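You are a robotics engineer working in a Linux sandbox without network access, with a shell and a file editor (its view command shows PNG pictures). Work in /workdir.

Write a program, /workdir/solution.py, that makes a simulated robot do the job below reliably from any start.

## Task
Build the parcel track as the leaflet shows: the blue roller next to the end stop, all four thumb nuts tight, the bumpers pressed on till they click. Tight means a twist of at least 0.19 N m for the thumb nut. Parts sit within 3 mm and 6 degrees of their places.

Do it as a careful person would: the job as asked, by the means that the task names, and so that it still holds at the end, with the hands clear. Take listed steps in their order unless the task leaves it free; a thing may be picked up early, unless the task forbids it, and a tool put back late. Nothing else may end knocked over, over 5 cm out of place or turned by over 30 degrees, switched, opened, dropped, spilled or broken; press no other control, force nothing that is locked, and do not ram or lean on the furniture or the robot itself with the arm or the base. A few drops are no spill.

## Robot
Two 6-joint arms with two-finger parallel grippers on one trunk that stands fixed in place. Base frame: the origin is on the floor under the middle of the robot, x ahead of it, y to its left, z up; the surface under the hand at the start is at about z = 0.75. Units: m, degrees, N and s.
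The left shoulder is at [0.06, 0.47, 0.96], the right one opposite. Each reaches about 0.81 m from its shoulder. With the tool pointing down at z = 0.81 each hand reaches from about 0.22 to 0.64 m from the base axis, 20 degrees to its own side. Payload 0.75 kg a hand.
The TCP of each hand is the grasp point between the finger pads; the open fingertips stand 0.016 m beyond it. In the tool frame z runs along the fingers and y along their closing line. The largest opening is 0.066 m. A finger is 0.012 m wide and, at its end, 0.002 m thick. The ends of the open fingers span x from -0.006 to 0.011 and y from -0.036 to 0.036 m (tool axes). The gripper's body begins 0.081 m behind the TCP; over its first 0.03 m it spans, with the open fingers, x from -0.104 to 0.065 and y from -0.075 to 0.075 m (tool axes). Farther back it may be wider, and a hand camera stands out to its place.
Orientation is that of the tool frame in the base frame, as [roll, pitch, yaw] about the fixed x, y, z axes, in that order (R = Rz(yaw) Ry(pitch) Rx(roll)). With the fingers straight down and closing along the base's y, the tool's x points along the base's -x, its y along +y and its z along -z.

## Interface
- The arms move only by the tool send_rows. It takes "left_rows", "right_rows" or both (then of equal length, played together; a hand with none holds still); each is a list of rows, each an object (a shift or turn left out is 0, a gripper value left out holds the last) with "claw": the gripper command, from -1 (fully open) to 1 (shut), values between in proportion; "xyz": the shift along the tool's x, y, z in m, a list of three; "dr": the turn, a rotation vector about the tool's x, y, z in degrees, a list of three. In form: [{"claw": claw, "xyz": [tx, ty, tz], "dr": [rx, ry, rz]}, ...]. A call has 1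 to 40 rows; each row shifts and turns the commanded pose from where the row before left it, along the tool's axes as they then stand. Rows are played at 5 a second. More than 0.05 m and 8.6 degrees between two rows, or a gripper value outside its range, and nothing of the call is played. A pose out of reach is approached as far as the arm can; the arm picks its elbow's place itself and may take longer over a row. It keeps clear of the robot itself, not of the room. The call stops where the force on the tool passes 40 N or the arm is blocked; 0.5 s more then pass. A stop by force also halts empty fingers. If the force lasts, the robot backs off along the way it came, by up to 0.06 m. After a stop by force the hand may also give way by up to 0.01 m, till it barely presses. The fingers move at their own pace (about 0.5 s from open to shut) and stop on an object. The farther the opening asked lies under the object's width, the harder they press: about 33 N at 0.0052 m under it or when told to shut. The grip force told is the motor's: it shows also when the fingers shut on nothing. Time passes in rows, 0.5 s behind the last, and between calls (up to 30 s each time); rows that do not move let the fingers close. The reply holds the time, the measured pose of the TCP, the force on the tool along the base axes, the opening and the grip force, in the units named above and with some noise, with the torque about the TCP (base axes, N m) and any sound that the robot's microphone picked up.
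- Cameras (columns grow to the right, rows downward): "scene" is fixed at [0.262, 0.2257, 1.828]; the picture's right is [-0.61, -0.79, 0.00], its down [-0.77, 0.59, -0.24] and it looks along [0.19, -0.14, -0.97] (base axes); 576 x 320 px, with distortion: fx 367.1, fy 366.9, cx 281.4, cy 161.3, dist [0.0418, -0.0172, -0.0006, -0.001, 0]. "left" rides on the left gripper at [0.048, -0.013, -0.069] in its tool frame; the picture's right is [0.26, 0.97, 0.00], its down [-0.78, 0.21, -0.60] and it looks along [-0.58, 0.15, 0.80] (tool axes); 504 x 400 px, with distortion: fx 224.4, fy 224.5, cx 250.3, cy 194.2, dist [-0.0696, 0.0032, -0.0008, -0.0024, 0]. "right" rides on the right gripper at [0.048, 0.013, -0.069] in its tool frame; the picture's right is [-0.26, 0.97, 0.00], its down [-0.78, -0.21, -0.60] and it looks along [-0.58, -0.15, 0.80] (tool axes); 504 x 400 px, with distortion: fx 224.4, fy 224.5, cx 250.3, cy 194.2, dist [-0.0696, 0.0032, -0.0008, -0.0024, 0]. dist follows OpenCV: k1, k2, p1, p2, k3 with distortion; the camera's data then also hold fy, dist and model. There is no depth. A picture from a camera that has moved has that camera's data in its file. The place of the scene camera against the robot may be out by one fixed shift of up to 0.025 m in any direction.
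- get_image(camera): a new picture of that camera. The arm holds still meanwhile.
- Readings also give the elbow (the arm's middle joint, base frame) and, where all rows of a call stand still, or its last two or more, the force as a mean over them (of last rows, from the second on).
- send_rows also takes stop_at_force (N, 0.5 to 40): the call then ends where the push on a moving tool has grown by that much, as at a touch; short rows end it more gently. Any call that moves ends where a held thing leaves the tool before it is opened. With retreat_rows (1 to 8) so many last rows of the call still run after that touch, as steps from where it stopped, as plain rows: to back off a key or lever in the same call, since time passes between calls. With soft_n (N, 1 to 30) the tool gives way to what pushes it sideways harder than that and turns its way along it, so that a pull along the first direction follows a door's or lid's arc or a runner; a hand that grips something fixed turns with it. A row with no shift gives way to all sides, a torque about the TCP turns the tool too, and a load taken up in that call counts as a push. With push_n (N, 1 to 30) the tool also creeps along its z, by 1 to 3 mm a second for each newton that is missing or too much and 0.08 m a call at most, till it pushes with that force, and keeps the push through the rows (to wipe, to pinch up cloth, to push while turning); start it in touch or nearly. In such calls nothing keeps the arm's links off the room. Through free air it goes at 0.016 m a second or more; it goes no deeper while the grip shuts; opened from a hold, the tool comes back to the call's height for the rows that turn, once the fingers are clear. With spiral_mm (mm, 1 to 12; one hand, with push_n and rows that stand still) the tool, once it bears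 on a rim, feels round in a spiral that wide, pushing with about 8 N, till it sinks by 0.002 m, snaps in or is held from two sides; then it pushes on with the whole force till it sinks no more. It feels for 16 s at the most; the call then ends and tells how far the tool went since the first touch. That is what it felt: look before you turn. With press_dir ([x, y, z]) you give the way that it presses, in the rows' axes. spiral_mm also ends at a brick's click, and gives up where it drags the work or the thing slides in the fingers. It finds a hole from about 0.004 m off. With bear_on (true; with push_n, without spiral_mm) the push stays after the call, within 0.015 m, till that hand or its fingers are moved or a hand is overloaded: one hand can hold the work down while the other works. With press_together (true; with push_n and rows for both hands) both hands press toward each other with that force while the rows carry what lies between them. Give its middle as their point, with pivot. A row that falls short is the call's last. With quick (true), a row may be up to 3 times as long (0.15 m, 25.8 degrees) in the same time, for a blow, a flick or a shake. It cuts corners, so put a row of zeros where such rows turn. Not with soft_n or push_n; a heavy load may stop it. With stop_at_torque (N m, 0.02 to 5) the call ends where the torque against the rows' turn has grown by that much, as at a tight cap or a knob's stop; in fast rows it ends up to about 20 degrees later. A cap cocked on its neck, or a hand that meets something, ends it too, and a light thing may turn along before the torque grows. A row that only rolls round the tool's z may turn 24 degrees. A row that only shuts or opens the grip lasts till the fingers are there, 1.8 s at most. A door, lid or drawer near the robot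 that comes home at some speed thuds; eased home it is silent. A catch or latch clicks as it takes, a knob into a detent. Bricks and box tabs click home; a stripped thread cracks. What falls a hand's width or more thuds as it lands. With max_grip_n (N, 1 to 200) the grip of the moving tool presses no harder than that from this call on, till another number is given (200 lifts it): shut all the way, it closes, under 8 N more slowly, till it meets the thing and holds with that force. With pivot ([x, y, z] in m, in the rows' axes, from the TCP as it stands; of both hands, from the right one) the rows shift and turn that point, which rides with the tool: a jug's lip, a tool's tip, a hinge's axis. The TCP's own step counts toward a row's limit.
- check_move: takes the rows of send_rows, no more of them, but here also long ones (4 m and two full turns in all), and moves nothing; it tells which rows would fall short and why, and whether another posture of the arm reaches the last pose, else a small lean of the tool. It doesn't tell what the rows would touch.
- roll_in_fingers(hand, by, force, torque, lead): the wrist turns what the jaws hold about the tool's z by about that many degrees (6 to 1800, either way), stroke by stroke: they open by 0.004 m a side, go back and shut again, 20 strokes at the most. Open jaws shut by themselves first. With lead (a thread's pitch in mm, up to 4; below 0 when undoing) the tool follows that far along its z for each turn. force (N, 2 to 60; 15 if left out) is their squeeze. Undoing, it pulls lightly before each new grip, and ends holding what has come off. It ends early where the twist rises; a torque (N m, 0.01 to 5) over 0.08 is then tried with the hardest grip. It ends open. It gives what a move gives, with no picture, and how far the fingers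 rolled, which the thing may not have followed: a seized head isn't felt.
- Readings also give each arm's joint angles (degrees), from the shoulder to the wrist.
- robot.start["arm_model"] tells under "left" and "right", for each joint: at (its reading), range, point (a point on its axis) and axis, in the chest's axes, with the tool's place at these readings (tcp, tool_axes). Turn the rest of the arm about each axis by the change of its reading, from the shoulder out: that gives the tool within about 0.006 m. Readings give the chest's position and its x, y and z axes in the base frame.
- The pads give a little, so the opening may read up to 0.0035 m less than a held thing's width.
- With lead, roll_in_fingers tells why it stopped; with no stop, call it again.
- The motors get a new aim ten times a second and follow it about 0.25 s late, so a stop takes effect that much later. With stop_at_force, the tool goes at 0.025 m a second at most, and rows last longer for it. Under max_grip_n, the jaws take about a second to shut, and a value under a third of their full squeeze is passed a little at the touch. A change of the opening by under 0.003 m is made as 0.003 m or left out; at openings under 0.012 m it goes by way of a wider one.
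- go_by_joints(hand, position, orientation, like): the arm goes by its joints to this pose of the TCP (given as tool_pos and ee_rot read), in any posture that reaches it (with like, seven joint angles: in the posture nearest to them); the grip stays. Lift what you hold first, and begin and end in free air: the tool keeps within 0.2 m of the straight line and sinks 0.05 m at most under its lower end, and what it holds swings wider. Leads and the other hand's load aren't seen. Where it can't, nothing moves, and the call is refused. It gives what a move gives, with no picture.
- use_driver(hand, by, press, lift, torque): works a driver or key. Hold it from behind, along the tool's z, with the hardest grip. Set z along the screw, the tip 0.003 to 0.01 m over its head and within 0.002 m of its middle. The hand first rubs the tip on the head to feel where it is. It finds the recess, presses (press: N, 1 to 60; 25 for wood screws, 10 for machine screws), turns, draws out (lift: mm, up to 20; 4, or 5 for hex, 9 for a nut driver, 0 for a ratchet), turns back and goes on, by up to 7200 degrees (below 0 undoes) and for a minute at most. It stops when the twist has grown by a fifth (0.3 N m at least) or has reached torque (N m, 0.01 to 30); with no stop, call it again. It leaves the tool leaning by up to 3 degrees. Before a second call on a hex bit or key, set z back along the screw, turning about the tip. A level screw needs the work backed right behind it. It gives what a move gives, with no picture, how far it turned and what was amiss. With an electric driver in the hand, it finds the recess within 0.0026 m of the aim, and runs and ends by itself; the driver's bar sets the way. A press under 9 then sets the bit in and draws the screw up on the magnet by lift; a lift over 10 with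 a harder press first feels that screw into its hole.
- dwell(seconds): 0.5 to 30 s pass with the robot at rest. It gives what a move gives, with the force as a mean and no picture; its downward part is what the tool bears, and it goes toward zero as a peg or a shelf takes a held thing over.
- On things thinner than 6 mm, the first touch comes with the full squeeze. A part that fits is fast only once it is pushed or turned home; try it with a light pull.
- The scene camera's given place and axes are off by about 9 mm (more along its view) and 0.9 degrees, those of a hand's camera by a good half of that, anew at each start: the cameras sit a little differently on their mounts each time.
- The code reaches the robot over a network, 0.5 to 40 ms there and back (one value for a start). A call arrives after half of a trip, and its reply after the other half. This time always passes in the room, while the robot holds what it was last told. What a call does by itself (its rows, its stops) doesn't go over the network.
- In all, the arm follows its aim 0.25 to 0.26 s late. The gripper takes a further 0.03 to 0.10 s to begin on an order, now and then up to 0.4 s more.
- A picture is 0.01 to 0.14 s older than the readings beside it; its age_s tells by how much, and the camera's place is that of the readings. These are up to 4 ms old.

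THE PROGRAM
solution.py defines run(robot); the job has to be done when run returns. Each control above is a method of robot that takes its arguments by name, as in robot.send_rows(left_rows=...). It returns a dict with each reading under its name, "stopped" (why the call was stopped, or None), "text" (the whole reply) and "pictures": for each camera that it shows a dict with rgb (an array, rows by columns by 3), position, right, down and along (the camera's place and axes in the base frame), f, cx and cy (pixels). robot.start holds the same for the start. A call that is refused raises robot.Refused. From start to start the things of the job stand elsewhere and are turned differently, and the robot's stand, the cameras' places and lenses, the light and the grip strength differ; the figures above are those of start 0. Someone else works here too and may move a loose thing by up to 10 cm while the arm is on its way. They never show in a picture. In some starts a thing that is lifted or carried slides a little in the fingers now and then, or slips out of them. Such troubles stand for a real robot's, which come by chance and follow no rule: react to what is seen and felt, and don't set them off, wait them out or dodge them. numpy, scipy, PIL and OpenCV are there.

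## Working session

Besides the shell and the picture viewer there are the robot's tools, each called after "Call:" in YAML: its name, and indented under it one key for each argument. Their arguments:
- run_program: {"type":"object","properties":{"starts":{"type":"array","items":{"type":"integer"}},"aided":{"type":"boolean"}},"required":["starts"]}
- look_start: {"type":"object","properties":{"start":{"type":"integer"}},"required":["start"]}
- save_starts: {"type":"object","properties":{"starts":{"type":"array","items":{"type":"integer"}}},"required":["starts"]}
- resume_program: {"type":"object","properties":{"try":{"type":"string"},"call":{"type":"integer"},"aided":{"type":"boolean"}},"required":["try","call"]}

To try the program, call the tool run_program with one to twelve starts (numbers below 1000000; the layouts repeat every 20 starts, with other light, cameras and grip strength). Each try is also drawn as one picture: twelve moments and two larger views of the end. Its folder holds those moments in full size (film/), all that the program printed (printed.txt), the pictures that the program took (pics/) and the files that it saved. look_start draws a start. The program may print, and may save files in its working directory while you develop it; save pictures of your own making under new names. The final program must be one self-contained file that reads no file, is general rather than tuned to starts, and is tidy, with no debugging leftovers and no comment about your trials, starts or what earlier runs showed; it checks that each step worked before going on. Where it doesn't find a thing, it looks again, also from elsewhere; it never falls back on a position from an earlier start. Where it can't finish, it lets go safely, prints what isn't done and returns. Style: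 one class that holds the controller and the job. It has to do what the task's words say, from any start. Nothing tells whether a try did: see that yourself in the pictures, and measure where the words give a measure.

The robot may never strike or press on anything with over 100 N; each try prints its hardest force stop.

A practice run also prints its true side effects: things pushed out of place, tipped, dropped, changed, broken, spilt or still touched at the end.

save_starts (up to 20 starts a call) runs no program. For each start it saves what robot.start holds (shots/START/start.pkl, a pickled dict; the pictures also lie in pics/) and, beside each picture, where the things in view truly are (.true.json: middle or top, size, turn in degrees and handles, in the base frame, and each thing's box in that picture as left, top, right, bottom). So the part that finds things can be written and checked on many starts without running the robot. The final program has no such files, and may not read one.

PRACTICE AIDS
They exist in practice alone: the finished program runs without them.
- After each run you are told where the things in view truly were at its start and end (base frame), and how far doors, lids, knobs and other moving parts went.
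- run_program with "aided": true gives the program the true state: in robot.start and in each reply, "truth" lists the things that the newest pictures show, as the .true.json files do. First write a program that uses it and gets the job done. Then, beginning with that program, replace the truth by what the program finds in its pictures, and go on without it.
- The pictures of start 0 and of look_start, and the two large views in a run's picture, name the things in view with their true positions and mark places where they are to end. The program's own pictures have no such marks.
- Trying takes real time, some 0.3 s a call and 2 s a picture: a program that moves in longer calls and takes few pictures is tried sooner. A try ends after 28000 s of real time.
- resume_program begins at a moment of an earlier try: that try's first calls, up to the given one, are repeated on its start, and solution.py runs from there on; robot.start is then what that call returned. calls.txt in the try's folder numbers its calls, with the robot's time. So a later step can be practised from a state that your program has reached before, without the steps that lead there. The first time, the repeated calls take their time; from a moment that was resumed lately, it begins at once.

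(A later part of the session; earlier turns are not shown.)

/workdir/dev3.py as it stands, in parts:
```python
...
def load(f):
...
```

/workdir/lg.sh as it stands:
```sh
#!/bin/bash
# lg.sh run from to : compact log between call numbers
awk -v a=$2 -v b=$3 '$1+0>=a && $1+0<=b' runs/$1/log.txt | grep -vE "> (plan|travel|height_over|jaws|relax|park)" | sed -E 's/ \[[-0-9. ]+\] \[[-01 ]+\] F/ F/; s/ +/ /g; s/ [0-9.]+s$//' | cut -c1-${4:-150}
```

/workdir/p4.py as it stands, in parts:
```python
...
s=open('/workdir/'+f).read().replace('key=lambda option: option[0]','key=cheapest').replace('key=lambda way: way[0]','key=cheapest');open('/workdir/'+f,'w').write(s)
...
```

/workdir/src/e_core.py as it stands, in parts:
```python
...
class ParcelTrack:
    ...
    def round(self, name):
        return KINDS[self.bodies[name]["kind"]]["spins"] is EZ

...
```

```bash
cd /workdir && ./lg.sh 029_start135 800 880 140 | grep -vE "> (comes_up|park)|TEXT|BELIEVE" | awk '{$2="";print}' | grep -v " s \(bumper\|frame\)" | head -130
```

```text
800  drive r 1 [0.6 1.9 4.9|0.4 -0.2 0.0] F [-1.8, -1.9, 2.2]
801  drive r 2 [-0.7 0.0 -1.8|0.2 -0.0 0.0] F [1.8, 4.2, 1.4]
802  drive r 5 [1.0 2.3 6.9|0.5 -0.3 0.1] F [-0.1, 0.0, 2.3]
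803  drive r 2 [-0.5 0.3 0.3|0.3 -0.1 0.2] F [-1.2, -1.8, 0.0]
804  op 0.0249 29.3 F [-2.0, -3.4, 3.3] [0.06, 0.01, 0.03] at [0.4143 0.0999 0.7797]
805  drive r 4 [-1.0 -2.8 -9.7|-1.1 0.4 0.0] F [0.0, 1.1, -4.3]
805  > start_nut right nut 4
805  > line_up right nut 4 0.0095
806  drive r 15 [-0.8 -0.4 -1.9|0.0 0.3 -0.3] F [11.9, 8.7, -2.9]
807  v228 r frame ok 0.52 118 [0.9 1.4 -0.1|0.3 0.0 -0.2] far 1.7
807  v228 r nut 4 ok 0.65 76 [-0.4 -0.9 -1.0|0.0 -0.3 0.0] far 1.2 [-3.4 -1.7 0.6]
808  drive r 2 [-2.6 -2.7 -1.8|-0.3 0.3 0.1] F [-7.9, -6.8, 1.5]
809  drive r 1 [-1.6 -1.9 -2.5|-0.3 0.3 0.0] F [-9.0, -7.7, -0.3]
810  drive r 1 [-2.6 -0.7 -2.8|-0.2 0.3 0.1] F [-9.2, -8.2, 0.2]
811  drive r 1 [-1.8 0.1 -1.2|-0.2 0.2 0.2] F [-6.9, -4.3, 0.1]
812  drive r 1 [-1.1 -0.0 -0.5|-0.1 0.2 0.1] F [-9.6, -7.4, 0.4]
813  v229 r frame ok 0.43 92 [-0.1 -0.1 -0.2|-0.0 0.0 -0.0] far 0.4
813  v229 r nut 4 ok 0.75 88 [-0.1 -0.1 0.0|-0.1 -0.1 0.0] far 0.4 [-3.4 -1.6 0.3]
814  drive r 1 [0.1 0.5 1.1|0.1 -0.1 -0.0] F [-0.9, -0.3, 3.0]
815  drive r 4 [1.2 1.2 5.8|0.4 -0.4 -0.1] F [-10.1, -8.0, 5.3]
816  drive r 6 [4.5 -0.9 6.2|0.5 -0.9 0.1] F [-7.9, -7.8, 4.2]
817  drive r 2 [-4.6 3.6 -3.6|-0.2 0.4 0.7] F [-0.8, -0.5, -4.4]
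818  op 0.0249 29.0 F [-1.1, -0.6, 0.3] [-0.03, 0.1, 0.0] at [ 0.5288 -0.0544 0.8507]
819  op 0.0358 0.1 F [-6.4, -7.6, -0.7] [0.09, -0.14, 0.05] at [ 0.5286 -0.0541 0.8521]
819  > screw right nut 4
820  drive r 11 [-0.5 0.4 -2.1|-0.0 0.3 -0.3] F [-14.6, -9.8, 0.2]
821  v230 r frame ok 0.77 46 [-0.8 -0.6 -1.8|-0.2 0.2 -0.0] far 0.7
821  v230 r nut 4 NO 0.07 7 [-0.1 0.3 0.0|-0.0 -0.0 -0.0] far 0.3 [-26.6 -2.4 51.8]
821  NUT {'centre': [0.555, -0.055, 0.781], 'yaw': 4.0, 'tilt': 90, 'foot_top_z': [0.765, 0.796]} 45 at [ 0.5284 -0.0574 0.8328]
822  drive r 1 [1.5 0.9 5.7|0.1 -0.5 0.2] F [-6.8, -3.2, -1.4]
823  drive r 2 [2.3 2.3 8.1|0.6 -0.7 0.3] F [10.2, 5.8, 0.5]
824  drive r 16 [-0.1 -0.2 -0.8|-0.2 -0.2 0.5] F [-12.1, -12.8, 0.7]
824  FAIL 12 nut nut 4 is not between the fingers ['fit_nut', 'screw']
825  op 0.0362 0.2 F [-0.5, 0.6, -0.5] [0.06, -0.13, -0.02] at [0.2988 0.562 0.9526]
826  op 0.0462 0.1 F [4.6, 0.9, 0.0] [-0.07, 0.16, 0.04] at [0.2988 0.5621 0.9525]
827  op 0.0 22.7 F [9.8, 11.1, 3.9] [-0.14, 0.2, -0.07] at [ 0.5273 -0.057 0.8437]
828  op 0.01 0.1 F [-10.1, -10.4, -0.7] [0.08, -0.13, 0.01] at [ 0.527 -0.0565 0.8473]
829  drive r 6 [-0.0 -0.8 -1.4|-0.3 0.1 0.3] F [-1.5, -1.9, -2.9]
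830  drive r 29 [0.2 0.9 0.7|-0.2 -0.2 0.3] F [6.4, -1.9, 1.4]
830  > survey
831  > spot
831  v231 s nut 2 ok 0.83 25 [-0.6 0.2 -0.0|-0.0 -0.0 -0.0] far 0.1 [-3.6 -1.2 -0. ]
831  v231 s nut 3 ok 0.77 24 [-1.0 0.3 -0.0|0.0 0.0 -0.0] far 0.2 [-3.9 -1.1 -0. ]
831  STEP 12 nut [-0.076 -0.115 0.023] 1
831  > fit_nut nut 4
831  > spanner nut 4
831  spanner right lean 25.0 [-0.0015 0. 0.0125] 1.3085463087063054 [-257.5 -380. ] [-270. -315.]
831  > seize right nut 4
832  drive r 28 [1.3 1.6 -1.2|0.1 -0.1 0.3] F [-7.9, -5.9, -1.2]
833  v232 r frame ok 0.69 173 [-0.4 0.2 -2.1|-0.0 0.0 0.2] far 1.3
833  v232 r nut 4 NO 0.18 18 [16.8 7.0 0.3|0.0 -0.0 0.0] far 3.0 SHIFTED [-26.2 -2.2 51.8]
833  NUT {'centre': [0.555, -0.055, 0.781], 'yaw': 4.0, 'tilt': 90, 'foot_top_z': [0.765, 0.796]} 170 at [ 0.5288 -0.0572 0.8328]
833  > face right 0.16
834  drive r 17 [1.0 1.4 -0.4|0.1 -0.2 0.4] F [7.6, 7.5, -1.1]
834  face right dist 160 [ 0.66 0.3 -0.69] [ 44. 32. 79. -13. 40. 29.]
835  v233 r frame ok 0.51 210 [0.7 -0.4 -0.5|0.0 0.1 -0.2] far 0.9
835  v233 r nut 4 NO 0.28 22 [9.6 -8.9 -0.0|-0.0 0.0 0.0] far 2.2 SHIFTED [-26.1 -2.2 51.8]
835  NUT {'centre': [0.555, -0.055, 0.781], 'yaw': 4.0, 'tilt': 90, 'foot_top_z': [0.765, 0.796]} 170 at [ 0.5289 -0.0572 0.8328]
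835  > face right 0.16
836  drive r 11 [1.1 -0.6 1.0|-0.0 -0.3 -0.2] F [-8.5, -4.6, -0.4]
836  face right dist 160 [ 0.36 0.63 -0.69] [ 34. 33. 76. 20. 43. -35.]
837  v234 r frame ok 0.58 171 [-1.1 0.8 0.1|0.1 0.1 0.0] far 0.7
837  v234 r nut 4 NO 0.17 13 [-0.1 -0.0 -0.4|-0.0 -0.0 0.0] far 0.6 [-26.2 -2.2 51.8]
837  NUT {'centre': [0.555, -0.055, 0.781], 'yaw': 4.0, 'tilt': 90, 'foot_top_z': [0.765, 0.796]} 170 at [ 0.5288 -0.0572 0.8328]
837  FAIL 12 nut nut 4 is not where it was ['fit_nut', 'seize']
838  op 0.0462 0.1 F [1.5, 0.5, -0.2] [-0.02, 0.0, -0.01] at [0.2976 0.5622 0.9525]
839  op 0.0563 0.0 F [3.7, 0.8, 0.7] [-0.05, 0.1, 0.02] at [0.2976 0.5622 0.9524]
840  op 0.0658 0.1 F [6.5, 4.9, 0.9] [-0.13, 0.1, 0.12] at [ 0.5234 -0.098 0.9065]
841  op 0.0658 0.1 F [6.7, 4.1, 1.0] [-0.12, 0.12, 0.06] at [ 0.5233 -0.0981 0.9064]
842  drive r 25 [1.8 -0.0 -0.9|-0.1 -0.0 -0.1] F [3.5, -2.3, 0.5]
842  > survey
843  > spot
843  v235 s nut 2 ok 0.81 25 [-0.3 0.3 -0.0|-0.0 0.0 -0.0] far 0.1 [-3.3 -1.2 -0. ]
843  v235 s nut 3 ok 0.76 22 [-0.7 -0.0 -0.0|-0.0 0.0 -0.0] far 0.2 [-3.6 -1.4 -0. ]
843  STEP 12 nut [-0.076 -0.115 0.023] 2
843  > fit_nut nut 2
843  > spanner nut 2
843  spanner right lean 25.0 [-0.0015 0. 0.0125] 1.309215944240592 [-257.5 -380. ] [-270. -315.]
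843  > take right nut 2
843  > pick right nut 2
843  > seize right nut 2
844  drive r 18 [-2.7 -3.5 -1.4|-0.4 0.4 0.2] F [-3.6, -2.5, 2.1]
845  v236 r frame NO 0.00 0 [0.0 0.0 0.0|0.0 0.0 0.0] far 0.0
845  v236 r nut 2 ok 0.98 105 [-0.0 -2.0 0.7|-0.3 0.0 -0.0] far 1.3 [-3.2 -1.6 0. ]
845  > grip right nut 2
846  drive r 2 [-2.2 -1.7 -0.9|-0.3 0.5 0.1] F [-3.7, -3.1, 1.8]
847  drive r 1 [-0.7 -0.7 -0.2|-0.2 0.3 0.1] F [-6.3, -4.4, 1.5]
848  drive r 5 [0.5 0.4 -0.5|0.2 -0.1 0.2] F [0.3, 0.8, 2.4]
849  op 0.0246 28.9 F [-0.3, -0.1, 4.9] [-0.06, 0.09, -0.1] at [ 0.4656 -0.2775 0.7786]
850  drive r 4 [-2.2 -0.2 -4.3|-0.4 0.5 0.3] F [-0.1, -0.3, -4.6]
850  > start_nut right nut 2
850  > line_up right nut 2 0.0095
851  drive r 34 [-0.3 1.5 3.2|0.4 -0.2 0.2] F [-0.1, 0.1, 2.4]
852  v237 r frame ok 0.61 123 [0.2 0.6 -1.1|0.1 0.1 -0.2] far 1.3
852  v237 r nut 2 ok 0.68 73 [0.1 0.1 -0.4|0.6 0.0 0.0] far 0.6 [-3.2 -2.1 0.8]
853  drive r 3 [0.3 -0.5 1.6|0.1 -0.0 -0.1] F [-2.3, -1.3, 1.7]
854  v238 r frame ok 0.42 101 [0.1 0.0 0.3|0.0 -0.0 -0.0] far 0.4
854  v238 r nut 2 ok 0.58 63 [0.1 0.2 -0.2|-0.1 0.1 -0.0] far 0.4 [-2.7 -1.7 1.2]
855  drive r 1 [-0.1 -0.2 0.6|-0.1 0.1 -0.1] F [-2.9, -2.9, 0.9]
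856  drive r 4 [2.4 1.9 6.4|0.5 -0.6 -0.1] F [1.8, 1.1, 7.1]
857  drive r 6 [4.9 -1.2 6.3|0.7 -0.9 -0.3] F [-6.1, -7.4, 4.7]
858  drive r 2 [-3.4 3.0 -3.2|-0.2 0.2 0.4] F [0.8, 0.5, -4.6]
859  op 0.0246 28.6 F [-6.3, -6.1, -2.1] [0.15, -0.09, 0.0] at [ 0.5305 -0.0548 0.8501]
860  op 0.0355 0.0 F [-1.5, -1.8, -0.5] [-0.08, 0.01, 0.03] at [ 0.5304 -0.0545 0.8503]
860  > screw right nut 2
861  drive r 11 [1.2 0.6 0.1|0.1 0.0 -0.1] F [-9.7, -6.7, 0.3]
862  v239 r frame ok 0.56 25 [-1.3 0.1 -1.5|0.0 0.3 0.0] far 0.9
862  v239 r nut 2 NO 0.09 9 [-0.0 0.1 -0.0|0.0 -0.0 -0.0] far 0.1 [-23. 0.1 28.8]
862  NUT {'centre': [0.552, -0.057, 0.804], 'yaw': 137.0, 'tilt': 22, 'foot_top_z': [0.789, 0.819]} 45 at [ 0.529 -0.0569 0.8328]
863  drive r 1 [0.1 -1.3 -2.0|-0.1 -0.2 0.2] F [12.4, 8.9, -2.2]
864  drive r 1 [-3.5 -1.4 -9.0|-0.4 0.7 -0.2] F [-8.8, -5.9, -1.6]
865  drive r 16 [-1.9 -0.1 -5.8|-0.3 0.4 0.4] F [-10.4, -11.8, 0.1]
865  FAIL 12 nut nut 2 is not between the fingers ['fit_nut', 'screw']
866  op 0.0563 0.1 F [0.2, -0.2, -0.8] [-0.02, 0.01, 0.0] at [0.2975 0.5625 0.9531]
867  op 0.066 0.1 F [2.3, 0.8, 0.1] [-0.08, 0.11, -0.01] at [0.2976 0.5625 0.9531]
868  op 0.0053 29.2 F [-3.9, -5.7, 0.5] [0.05, 0.11, 0.01] at [ 0.5248 -0.0566 0.8382]
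869  op 0.0153 0.1 F [-5.9, -6.5, -1.1] [0.18, -0.05, 0.05] at [ 0.5253 -0.057 0.8387]
870  drive r 6 [1.5 0.7 5.5|0.1 -0.5 0.1] F [-4.4, -4.2, -3.7]
871  drive r 29 [-0.2 -1.0 0.8|-0.1 0.0 -0.1] F [5.4, -1.2, 1.0]
871  > survey
872  > spot
872  v240 s nut 3 ok 0.79 23 [-0.8 0.0 -0.0|-0.0 0.0 -0.0] far 0.2 [-3.7 -1.4 -0. ]
872  STEP 12 nut [-0.076 -0.115 0.023] 3
872  > fit_nut nut 2
872  > spanner nut 2
872  spanner right lean 25.0 [-0.0015 0. 0.0125] 1.310930836702488 [-257.5 -380. ] [-270. -315.]
872  > seize right nut 2
873  drive r 28 [-2.4 3.3 0.7|0.3 0.0 0.1] F [-11.8, -8.5, -1.1]
874  v241 r frame ok 0.50 129 [-0.8 0.4 -2.3|0.0 0.2 0.0] far 1.3
874  v241 r nut 2 NO 0.07 7 [-0.0 0.2 0.1|0.0 -0.0 -0.0] far 0.3 [-22.9 0.1 28.8]
```

```bash
cd /workdir && awk '$1+0>=794 && $1+0<=818' runs/029_start135/log.txt | grep -E "drive|BELIEVE|STEP" | sed -E 's/ +/ /g' | cut -c1-150; python3 - <<'EOF'
import pickle,numpy as np
np.set_printoptions(precision=2,suppress=True,linewidth=170)
for k in ('09','10','11'):
    d=pickle.load(open('runs/029_start135/ck_%s.pkl'%k,'rb'));print(k,np.degrees(d['bias']['right']).round(2).tolist(),d['adrift'])
EOF
./lg.sh 029_start135 405 440 130 | grep -vE "> (comes_up|park)|frame (ok|NO)|stops so far: 1, the hardest at 40 N'\] None" | awk '{$2="";print}' | head -40
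```

```text
794 1395 drive r 19 [0.0 1.8 14.6|1.0 -0.7 0.1] [ 0.07 -1.81 1.13 0.05 -0.55 -0.1 ] [ 1 1 1 1 -1 -1] F [1.4, 2.5, 2.9]
796 1397 drive r 4 [0.1 1.4 10.4|0.5 -0.3 0.1] [ 0.05 -1.04 0.23 0.02 0.2 -0.01] [-1 1 -1 -1 -1 0] F [-2.4, -5.3, 0.5]
797 1398 drive r 3 [2.0 2.4 10.0|0.8 -0.8 0.1] [ 0.04 -0.78 -0.08 -0.28 -0.21 -0.03] [-1 1 -1 0 -1 0] F [-4.0, -5.8, 1.2]
798 1400 drive r 3 [-0.3 -1.1 4.0|-0.1 -0.1 0.0] [ 0.01 -0.72 0.64 -0.16 0.09 0.01] [-1 1 1 1 1 0] F [-2.6, -4.3, 2.2]
799 1401 drive r 1 [-0.2 0.8 4.3|0.2 0.0 0.0] [ 0.03 -0.27 -0.28 0.09 0.42 -0.01] [ 0 1 -1 1 -1 0] F [-9.6, -13.9, 1.2]
800 1402 drive r 1 [0.6 1.9 4.9|0.4 -0.2 0.0] [ 0.02 -0.17 -0.49 0.09 0.19 -0.02] [-1 1 1 0 -1 0] F [-1.8, -1.9, 2.2]
801 1403 drive r 2 [-0.7 0.0 -1.8|0.2 -0.0 0.0] [ 0.03 -0.14 0.66 0.09 -0.68 -0.04] [ 0 1 1 0 -1 0] F [1.8, 4.2, 1.4]
802 1405 drive r 5 [1.0 2.3 6.9|0.5 -0.3 0.1] [-0. -0.36 -0.46 0.15 0.22 -0.16] [-1 1 -1 0 -1 0] F [-0.1, 0.0, 2.3]
803 1407 drive r 2 [-0.5 0.3 0.3|0.3 -0.1 0.2] [ 0.01 -0.3 0.63 0.18 -0.58 -0.24] [ 0 1 1 -1 -1 1] F [-1.2, -1.8, 0.0]
805 1410 drive r 4 [-1.0 -2.8 -9.7|-1.1 0.4 0.0] [ 0.02 0.97 -0.38 -0.33 0.59 0.1 ] [ 0 -1 -1 0 1 0] F [0.0, 1.1, -4.3]
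806 1414 drive r 15 [-0.8 -0.4 -1.9|0.0 0.3 -0.3] [-0.02 0.06 0.21 0.13 -0.06 0.26] [-1 -1 1 1 -1 -1] F [11.9, 8.7, -2.9]
808 1416 drive r 2 [-2.6 -2.7 -1.8|-0.3 0.3 0.1] [-0.05 -0.43 1.06 0.01 -0.14 -0.16] [-1 1 -1 1 -1 -1] F [-7.9, -6.8, 1.5]
809 1417 drive r 1 [-1.6 -1.9 -2.5|-0.3 0.3 0.0] [-0.05 -0.15 0.69 0.03 -0.15 -0.15] [ 1 1 -1 0 1 1] F [-9.0, -7.7, -0.3]
810 1418 drive r 1 [-2.6 -0.7 -2.8|-0.2 0.3 0.1] [ 0.1 -0.11 0.66 0.02 -0.16 -0.08] [ 1 1 -1 0 1 0] F [-9.2, -8.2, 0.2]
811 1418 drive r 1 [-1.8 0.1 -1.2|-0.2 0.2 0.2] [ 0.09 -0.01 0.18 0.02 0.16 -0.08] [-1 1 -1 0 1 0] F [-6.9, -4.3, 0.1]
812 1420 drive r 1 [-1.1 -0.0 -0.5|-0.1 0.2 0.1] [ 0.02 -0. 0.07 0.14 0.17 -0.1 ] [-1 0 -1 0 -1 0] F [-9.6, -7.4, 0.4]
814 1421 drive r 1 [0.1 0.5 1.1|0.1 -0.1 -0.0] [ 0.03 -0.09 -0. 0.02 -0.09 0.06] [-1 1 0 0 -1 0] F [-0.9, -0.3, 3.0]
815 1423 drive r 4 [1.2 1.2 5.8|0.4 -0.4 -0.1] [ 0. -0.41 -0.21 0.07 0.05 0.07] [-1 1 1 1 -1 -1] F [-10.1, -8.0, 5.3]
816 1425 drive r 6 [4.5 -0.9 6.2|0.5 -0.9 0.1] [-0.32 -0.48 -0.03 -0.2 -0.49 -0.31] [ 1 1 -1 -1 1 1] F [-7.9, -7.8, 4.2]
817 1426 drive r 2 [-4.6 3.6 -3.6|-0.2 0.4 0.7] [ 0.45 0.22 0.18 0.3 -0.09 -0.39] [ 0 -1 -1 1 1 -1] F [-0.8, -0.5, -4.4]
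09 [[-0.03, -0.25, 0.06, 0.15, -0.09, 0.01], [-0.01, 0.04, 0.15, 0.18, -0.06, -0.04]] {'left': False, 'right': False}
10 [[0.02, -0.1, -0.1, 0.08, -0.1, 0.03], [0.01, 0.1, -0.02, 0.03, -0.09, -0.08]] {'left': False, 'right': False}
11 [[-0.08, 1.13, -0.48, 0.04, 0.07, 0.13], [-0.16, -0.08, -0.7, 0.09, 0.14, 0.02]] {'left': False, 'right': False}
405  drive r 38 [0.1 -1.5 3.3|0.2 -0.4 0.0] F [2.7, 1.5, 2.5]
406  v130 r nut 3 ok 0.47 52 [0.0 -0.3 -1.4|0.4 -0.6 0.0] far 1.3 [-3.5 -1.8 -0. ]
407  drive r 2 [-0.3 -0.4 2.8|0.2 -0.4 -0.2] F [-13.4, -8.0, 1.2]
408  drive r 2 [-1.6 0.3 -0.3|-0.1 0.5 -0.1] F [-11.0, -6.0, 2.4]
409  drive r 1 [0.9 1.2 2.2|0.2 0.1 0.0] F [-13.5, -7.0, 2.4]
410  drive r 1 [1.4 1.3 7.6|0.6 -0.6 -0.0] F [12.9, 6.2, -3.2]
411  drive r 2 [-0.5 -1.4 -4.0|-0.2 0.3 0.2] F [-7.1, -3.1, 2.7]
412  drive r 1 [0.9 0.5 4.3|0.3 -0.3 0.1] F [0.9, -0.2, -5.0]
413  drive r 1 [0.1 -0.5 -3.7|-0.2 0.3 -0.0] F [-3.4, -2.8, 1.8]
414  v131 r nut 3 ok 0.45 53 [0.2 0.1 -0.1|0.0 -0.1 0.0] far 0.3 [-3.4 -2.2 -0.6]
415  drive r 4 [1.2 0.1 3.6|0.2 -0.3 -0.0] F [-6.2, -4.2, 7.4]
416  TEXT send_rows ['stops so far: 1, the hardest at 40 N', 'stopped in row 5 (right hand): the force on the tool passed its l
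416  BELIEVE right [ 2.7 1. -0.8 -31.6 1.9 39.3]
416  drive r 4 [1.9 -1.9 1.9|1.4 0.5 13.7] F [7.9, 5.8, 0.2]
417  drive r 2 [1.6 -0.2 18.6|1.3 -1.1 -0.0] F [9.3, 6.5, -5.7]
418  BELIEVE right [ 0. -1.8 0.3 0.3 -0.9 -0.2]
418  drive r 2 [2.1 3.4 29.1|1.9 -2.2 0.3] F [9.3, 7.8, -4.4]
419  BELIEVE right [-0.2 -0.4 0.8 0.7 -0.3 -0.8]
419  drive r 2 [-0.1 -2.3 1.0|0.0 -0.1 0.1] F [-5.3, -1.7, 2.0]
420  v132 r nut 3 ok 0.57 76 [-1.6 -1.2 0.1|3.2 -5.0 -0.1] far 2.3 SHIFTED [-3.3 -2.2 -0.3]
421  BELIEVE right [ 0. -0. 0.2 -0.3 0.2 0.5]
421  drive r 5 [-1.0 -0.7 -1.9|-0.2 0.5 -0.3] F [-15.2, -8.6, 0.6]
422  BELIEVE right [ 0.1 0.5 -1.1 -0.2 0.5 0.3]
422  drive r 1 [1.0 1.5 1.5|0.2 -0.1 -0.1] F [-10.8, -5.7, 1.2]
423  BELIEVE right [-0.2 -0.4 0.7 0.5 -0.5 -0.6]
423  drive r 1 [0.8 -1.4 2.1|0.2 -0.3 0.2] F [18.0, 11.0, -3.3]
424  BELIEVE right [-0.2 -0.2 0.7 0.5 -0.2 -0.6]
424  drive r 1 [-0.3 -2.0 -2.3|-0.1 0.2 0.2] F [-13.5, -9.2, 1.8]
425  BELIEVE right [ 0.1 0.2 -0.2 -0.1 0.3 0.1]
425  drive r 1 [-0.7 0.7 -1.1|-0.1 0.2 0.1] F [-15.3, -9.2, 0.8]
426  drive r 4 [0.7 -0.6 2.8|-0.5 0.2 -0.1] F [-18.8, -11.2, 8.2]
426  FAIL 11 nut the right arm cannot reach there ['fit_nut', 'start_nut', 'swing', 'reach']
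427  op 0.0262 0.1 F [0.9, -0.1, 0.0] [-0.08, 0.15, 0.0] at [0.2987 0.5618 0.9527]
428  op 0.0362 0.1 F [-2.0, -0.9, -0.9] [0.08, -0.11, 0.01] at [0.2987 0.562 0.9527]
429  op 0.0244 29.0 F [-16.6, -9.3, 0.3] [0.08, -0.05, 0.01] at [ 0.6815 -0.0577 0.8466]
430  drive r 2 [1.1 4.3 12.6|0.6 -0.8 0.2] F [-1.4, -0.6, -3.1]
431  BELIEVE right [ 0. 1. -2. -0.6 0.9 0.6]
431  drive r 2 [2.5 -0.4 0.8|-0.0 -0.2 -0.5] F [15.8, 8.6, -2.2]
431  > set_down right nut 3
432  BELIEVE right [ 0.2 -0.1 0.1 0.2 -0.3 -0.3]
```

```bash
cd /workdir && wc -l src/*.py && cat src/g_nuts.py
```

```text
    80 src/a_geom.py
   102 src/b_arm.py
   365 src/c_vision.py
   117 src/d_parts.py
   441 src/e_core.py
   518 src/f_job.py
   185 src/g_nuts.py
    93 src/g_zflow.py
   100 src/x_dev.py
  2001 total

    # ------------------------------------------------------------ nuts and bumpers

    def take(self, hand, name, G):
        """Pick up a small part with grasp G. Where it lies badly for that, move it to a better spot first."""
        kind = self.bodies[name]["kind"]
        cost, U = self.stance(hand, kind, self.lying(name), G, self.relief([name]))
        if cost > 5:
            plans = {mover: self.plan(mover, name, [self.lying(name)]) for mover in HANDS}
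            mover = min(HANDS, key=lambda h: plans[h][0])
            if plans[mover][1] is None:
                raise RuntimeError(f"neither hand can get at {name}")
            self.park(other(mover))
            self.pick(mover, name, *plans[mover][1:])
            self.set_down(mover, name, (hand, G))
            cost, U = self.stance(hand, kind, self.lying(name), G, self.relief([name]))
        if U is None:
            raise RuntimeError(f"the {hand} hand cannot get at {name}")
        self.park(other(hand))
        self.pick(hand, name, G, U)

    def arc(self, hand, centre, G, relief):
        """The best clockwise stroke that grasp G can make about an upright axis: its cost, its first and last
        heading, and those of its easiest stretch."""
        headings, best = np.arange(0, -720, -2.5), (np.inf, 0, 0)
        costs = [min(1e6, self.effort(hand, pose(centre, turn(EZ, a)) @ G, relief, self.room("nut")))
                 for a in headings[:144]]
        sums = np.cumsum(np.r_[0, costs, costs])

        def means(steps):
            return (sums[steps + 1:] - sums[:-steps - 1]) / (steps + 1)

        for steps in range(5, 61):
            first = means(steps)[:144].argmin()
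            if means(steps)[first] < 1e3:
                best = min(best, (60 / steps + means(steps)[first] / 4, first, steps))
        cost, first, steps = best
        fewer = min(steps, 18)
        easy = first + means(fewer)[first:first + steps - fewer + 1].argmin()
        return cost, headings[[first, first + steps]], headings[[easy, easy + fewer]]

    def spanner(self, name, seat):
        """The hand and the grasp that turn a nut on its stud best."""
        centre, relief = carry(self.where("frame"), seat[:3, 3]), self.relief([name])
        cost, hand, G = min(((cost / 3 + self.arc(hand, centre, G, relief)[0], hand, G)
                             for hand in HANDS for cost, G in self.grasps("nut")), key=cheapest)
        if not np.isfinite(cost):
            raise RuntimeError(f"neither hand can turn {name} on its stud")
        return hand, G

    def heading(self, hand, G, near):
        """The heading, as near to a given one as whole turns allow, that the hand gives a nut held with grasp G."""
        R = self.where(hand)[:3, :3] @ G[:3, :3].T
        return near + (np.degrees(np.arctan2(R[1, 0], R[0, 0])) - near + 180) % 360 - 180

    def swing(self, hand, centre, G, last, free=True, opening=None):
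        """Take the tool round an upright axis to a heading, once the fingers have an opening.
        Tells how far it went clockwise."""
        first = self.heading(hand, G, last)
        path = [self.reach(hand, pose(centre, turn(EZ, heading)) @ G, 0.006)
                for heading in np.linspace(first, last, int(abs(last - first) / 7.9) + 2)[1:]]
        if opening is None:
            self.drive(hand, path, free)
        else:
            self.drive(hand, path, free, claw_for(opening), pause=2)
        return first - self.heading(hand, G, last)

    def twist(self, hand):
        """The clockwise twist about the upright that the hand exerts, joint friction included."""
        return self.last[hand + "_torque"][2]

    def start_nut(self, hand, name, seat):
        """Set a held nut on its stud and turn it till a light pull shows that the thread has taken."""
        body = self.bodies[name]
        centre = carry(self.where("frame"), seat[:3, 3])
        cost, _, (first, last) = self.arc(hand, centre + THREAD * EZ, inverse(body["pose"]), self.relief())
        if not np.isfinite(cost):
            raise RuntimeError(f"{name} sits badly in the fingers")
        over = self.line_up(hand, name, seat, NUT_ENTRY, pose(centre, turn(EZ, first)))
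        for attempt in range(12):
            G = inverse(body["pose"])
            axis = (over(THREAD, beside(attempt)) @ body["pose"])[:3, 3]
            self.settle(hand, over(NUT_ENTRY + 0.004, beside(attempt)))
            self.glide(hand, over(THREAD - 0.003, beside(attempt)), 0.003, free=False)
            body.update(turned=self.swing(hand, axis - 0.003 * EZ, G, last, free=False), running=None)
            if not self.comes_up(hand) and self.holds(hand, name):
                self.relax(hand)
                self.jaws(hand, self.room("nut"))
                self.held[hand] = None
                return self.put(name, "frame", self.where("frame") @ raised(seat, THREAD), (0.3, 0.3, 0.5), 0.3)
            self.glide(hand, raised(self.where(hand), 0.007), 0.004)
            self.swing(hand, axis + (NUT_ENTRY + 0.005 - THREAD) * EZ, G, first)
            self.watch(hand, name, touched=True)
        raise RuntimeError(f"{name} does not take on its stud")

    def screw(self, hand, name, seat, G):
        """Turn a started nut down stroke by stroke, till the twist has grown well beyond what is asked for.

        The last strokes are made in short steps, whose twists are held against that of the freely running nut.
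        Where the strokes drag the frame, the hand leans a little the other way."""
        body, beyond, origin = self.bodies[name], 0, self.where(name)[:3, 3]
        _, wide, easy = self.arc(hand, carry(self.where("frame"), seat[:3, 3]), G, self.relief([name]))
        for _ in range(250):
            left = 360 * THREAD / PITCH - body["turned"]
            self.put(name, "frame", self.where("frame") @ raised(seat, max(0, PITCH * left / 360)), (0.3, 0.3, 0.6), 0.3)
            if beyond > 0.12 or left < -900:
                break
            probing = left < (70 if body["running"] is not None else 600)
            first, last = easy if probing else wide
            self.swing(hand, self.where(name)[:3, 3], G, first, opening=self.room("nut"))
            self.jostle()
            self.look(hand, name, wary=False)
            centre, twists = self.where(name)[:3, 3], []
            self.settle(hand, pose(centre, turn(EZ, first)) @ G, 0.0015, 2)
            centre = centre + np.clip(0.5 * (origin - centre), -0.002, 0.002) * (1, 1, 0)
            steps = max(3, int(np.ceil((first - last) / 7.5)))
            for heading in np.linspace(first, last, steps + 1)[1:] if probing else [max(last, first - left + 55)]:
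                body["turned"] += self.swing(hand, centre, G, heading, free=False, opening=None if twists else 0)
                if not self.holds(hand, name):
                    raise RuntimeError(f"{name} is not between the fingers")
                twists.append(self.twist(hand))
                if probing and body["running"] is not None:
                    beyond += max(0, twists[-1] - body["running"] - TIGHT)
                if beyond > 0.12:
                    break
            if probing and body["running"] is None:
                body["running"] = np.percentile(twists, 75)
        self.jaws(hand, self.room("nut"))
        self.glide(hand, raised(self.where(hand), 0.03), 0.006)
        if beyond <= 0.12:
            raise RuntimeError(f"{name} does not get tight")

    def fit_nut(self, name, seat):
        hand, G = self.spanner(name, seat)
        if self.bodies[name]["parent"] == "frame":
            heading = self.arc(hand, carry(self.where("frame"), seat[:3, 3]), G, self.relief([name]))[2][0]
            self.seize(hand, name, G, pose(self.where(name)[:3, 3], turn(EZ, heading)))
        else:
            self.take(hand, name, G)
            self.start_nut(hand, name, seat)
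        self.screw(hand, name, seat, G)
        self.confirm(hand, name, seat)

    def clicked(self):
        return "snap" in self.heard or "click" in self.heard

    def push_home(self, hand, name, seat):
        """Bear on a bumper's top with the shut fingertips, harder and harder, till it clicks."""
        if not self.look(hand, name) or np.linalg.norm(self.ends_over(name, seat).mean(0)[:2]) > 0.005:
            self.bodies[name]["lost"] = True
            raise RuntimeError(f"{name} is not on its peg")
        R = self.where(hand)[:3, :3]
        tip = min(FINGERTIP @ R.T, key=lambda corner: corner[2])
        home = pose(carry(self.where("frame") @ seat, (0, 0, KINDS["bumper"]["size"][2] / 2)) - tip, R)
        self.glide(hand, raised(home, 0.02), claw=1)
        self.settle(hand, raised(home, 0.018))
        self.glide(hand, home, 0.004, free=False)
        for newtons in (10, 16, 21, 25, 28, 31, 33, 33):
            if not self.clicked() and self.where(hand)[2, 3] > home[2, 3] - 0.005:
                self.press(hand, newtons)
        self.relax(hand)
        self.glide(hand, raised(home, 0.028), 0.006, free=False)
        self.jaws(hand, 0.066)
        if not self.clicked():
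            raise RuntimeError(f"{name} does not click")

    def fit_bumper(self, name, seat):
        """Slip a bumper over its peg, and press it on from above, since it would slide in the fingers."""
        plans = {hand: self.plan(hand, name, [self.where("frame") @ seat]) for hand in HANDS}
        hand = min(HANDS, key=lambda h: plans[h][0])
        _, G, U = plans[hand]
        if G is None:
            raise RuntimeError(f"neither hand can bring {name} to its peg")
        if self.bodies[name]["parent"] == "frame":
            self.travel(hand, U @ raised(G, 0.04), claw=-1)
        else:
            self.take(hand, name, G)
            self.heard = ""
            self.thread(hand, name, seat, PEG_TOP, [PEG_TOP - 0.0035])
            for newtons in (8, 12):
                self.press(hand, newtons)
            self.release(hand, name, "frame", self.where("frame") @ raised(seat, 0.003))
        if not self.clicked():
            self.push_home(hand, name, seat)
        self.confirm(hand, name, seat)
```

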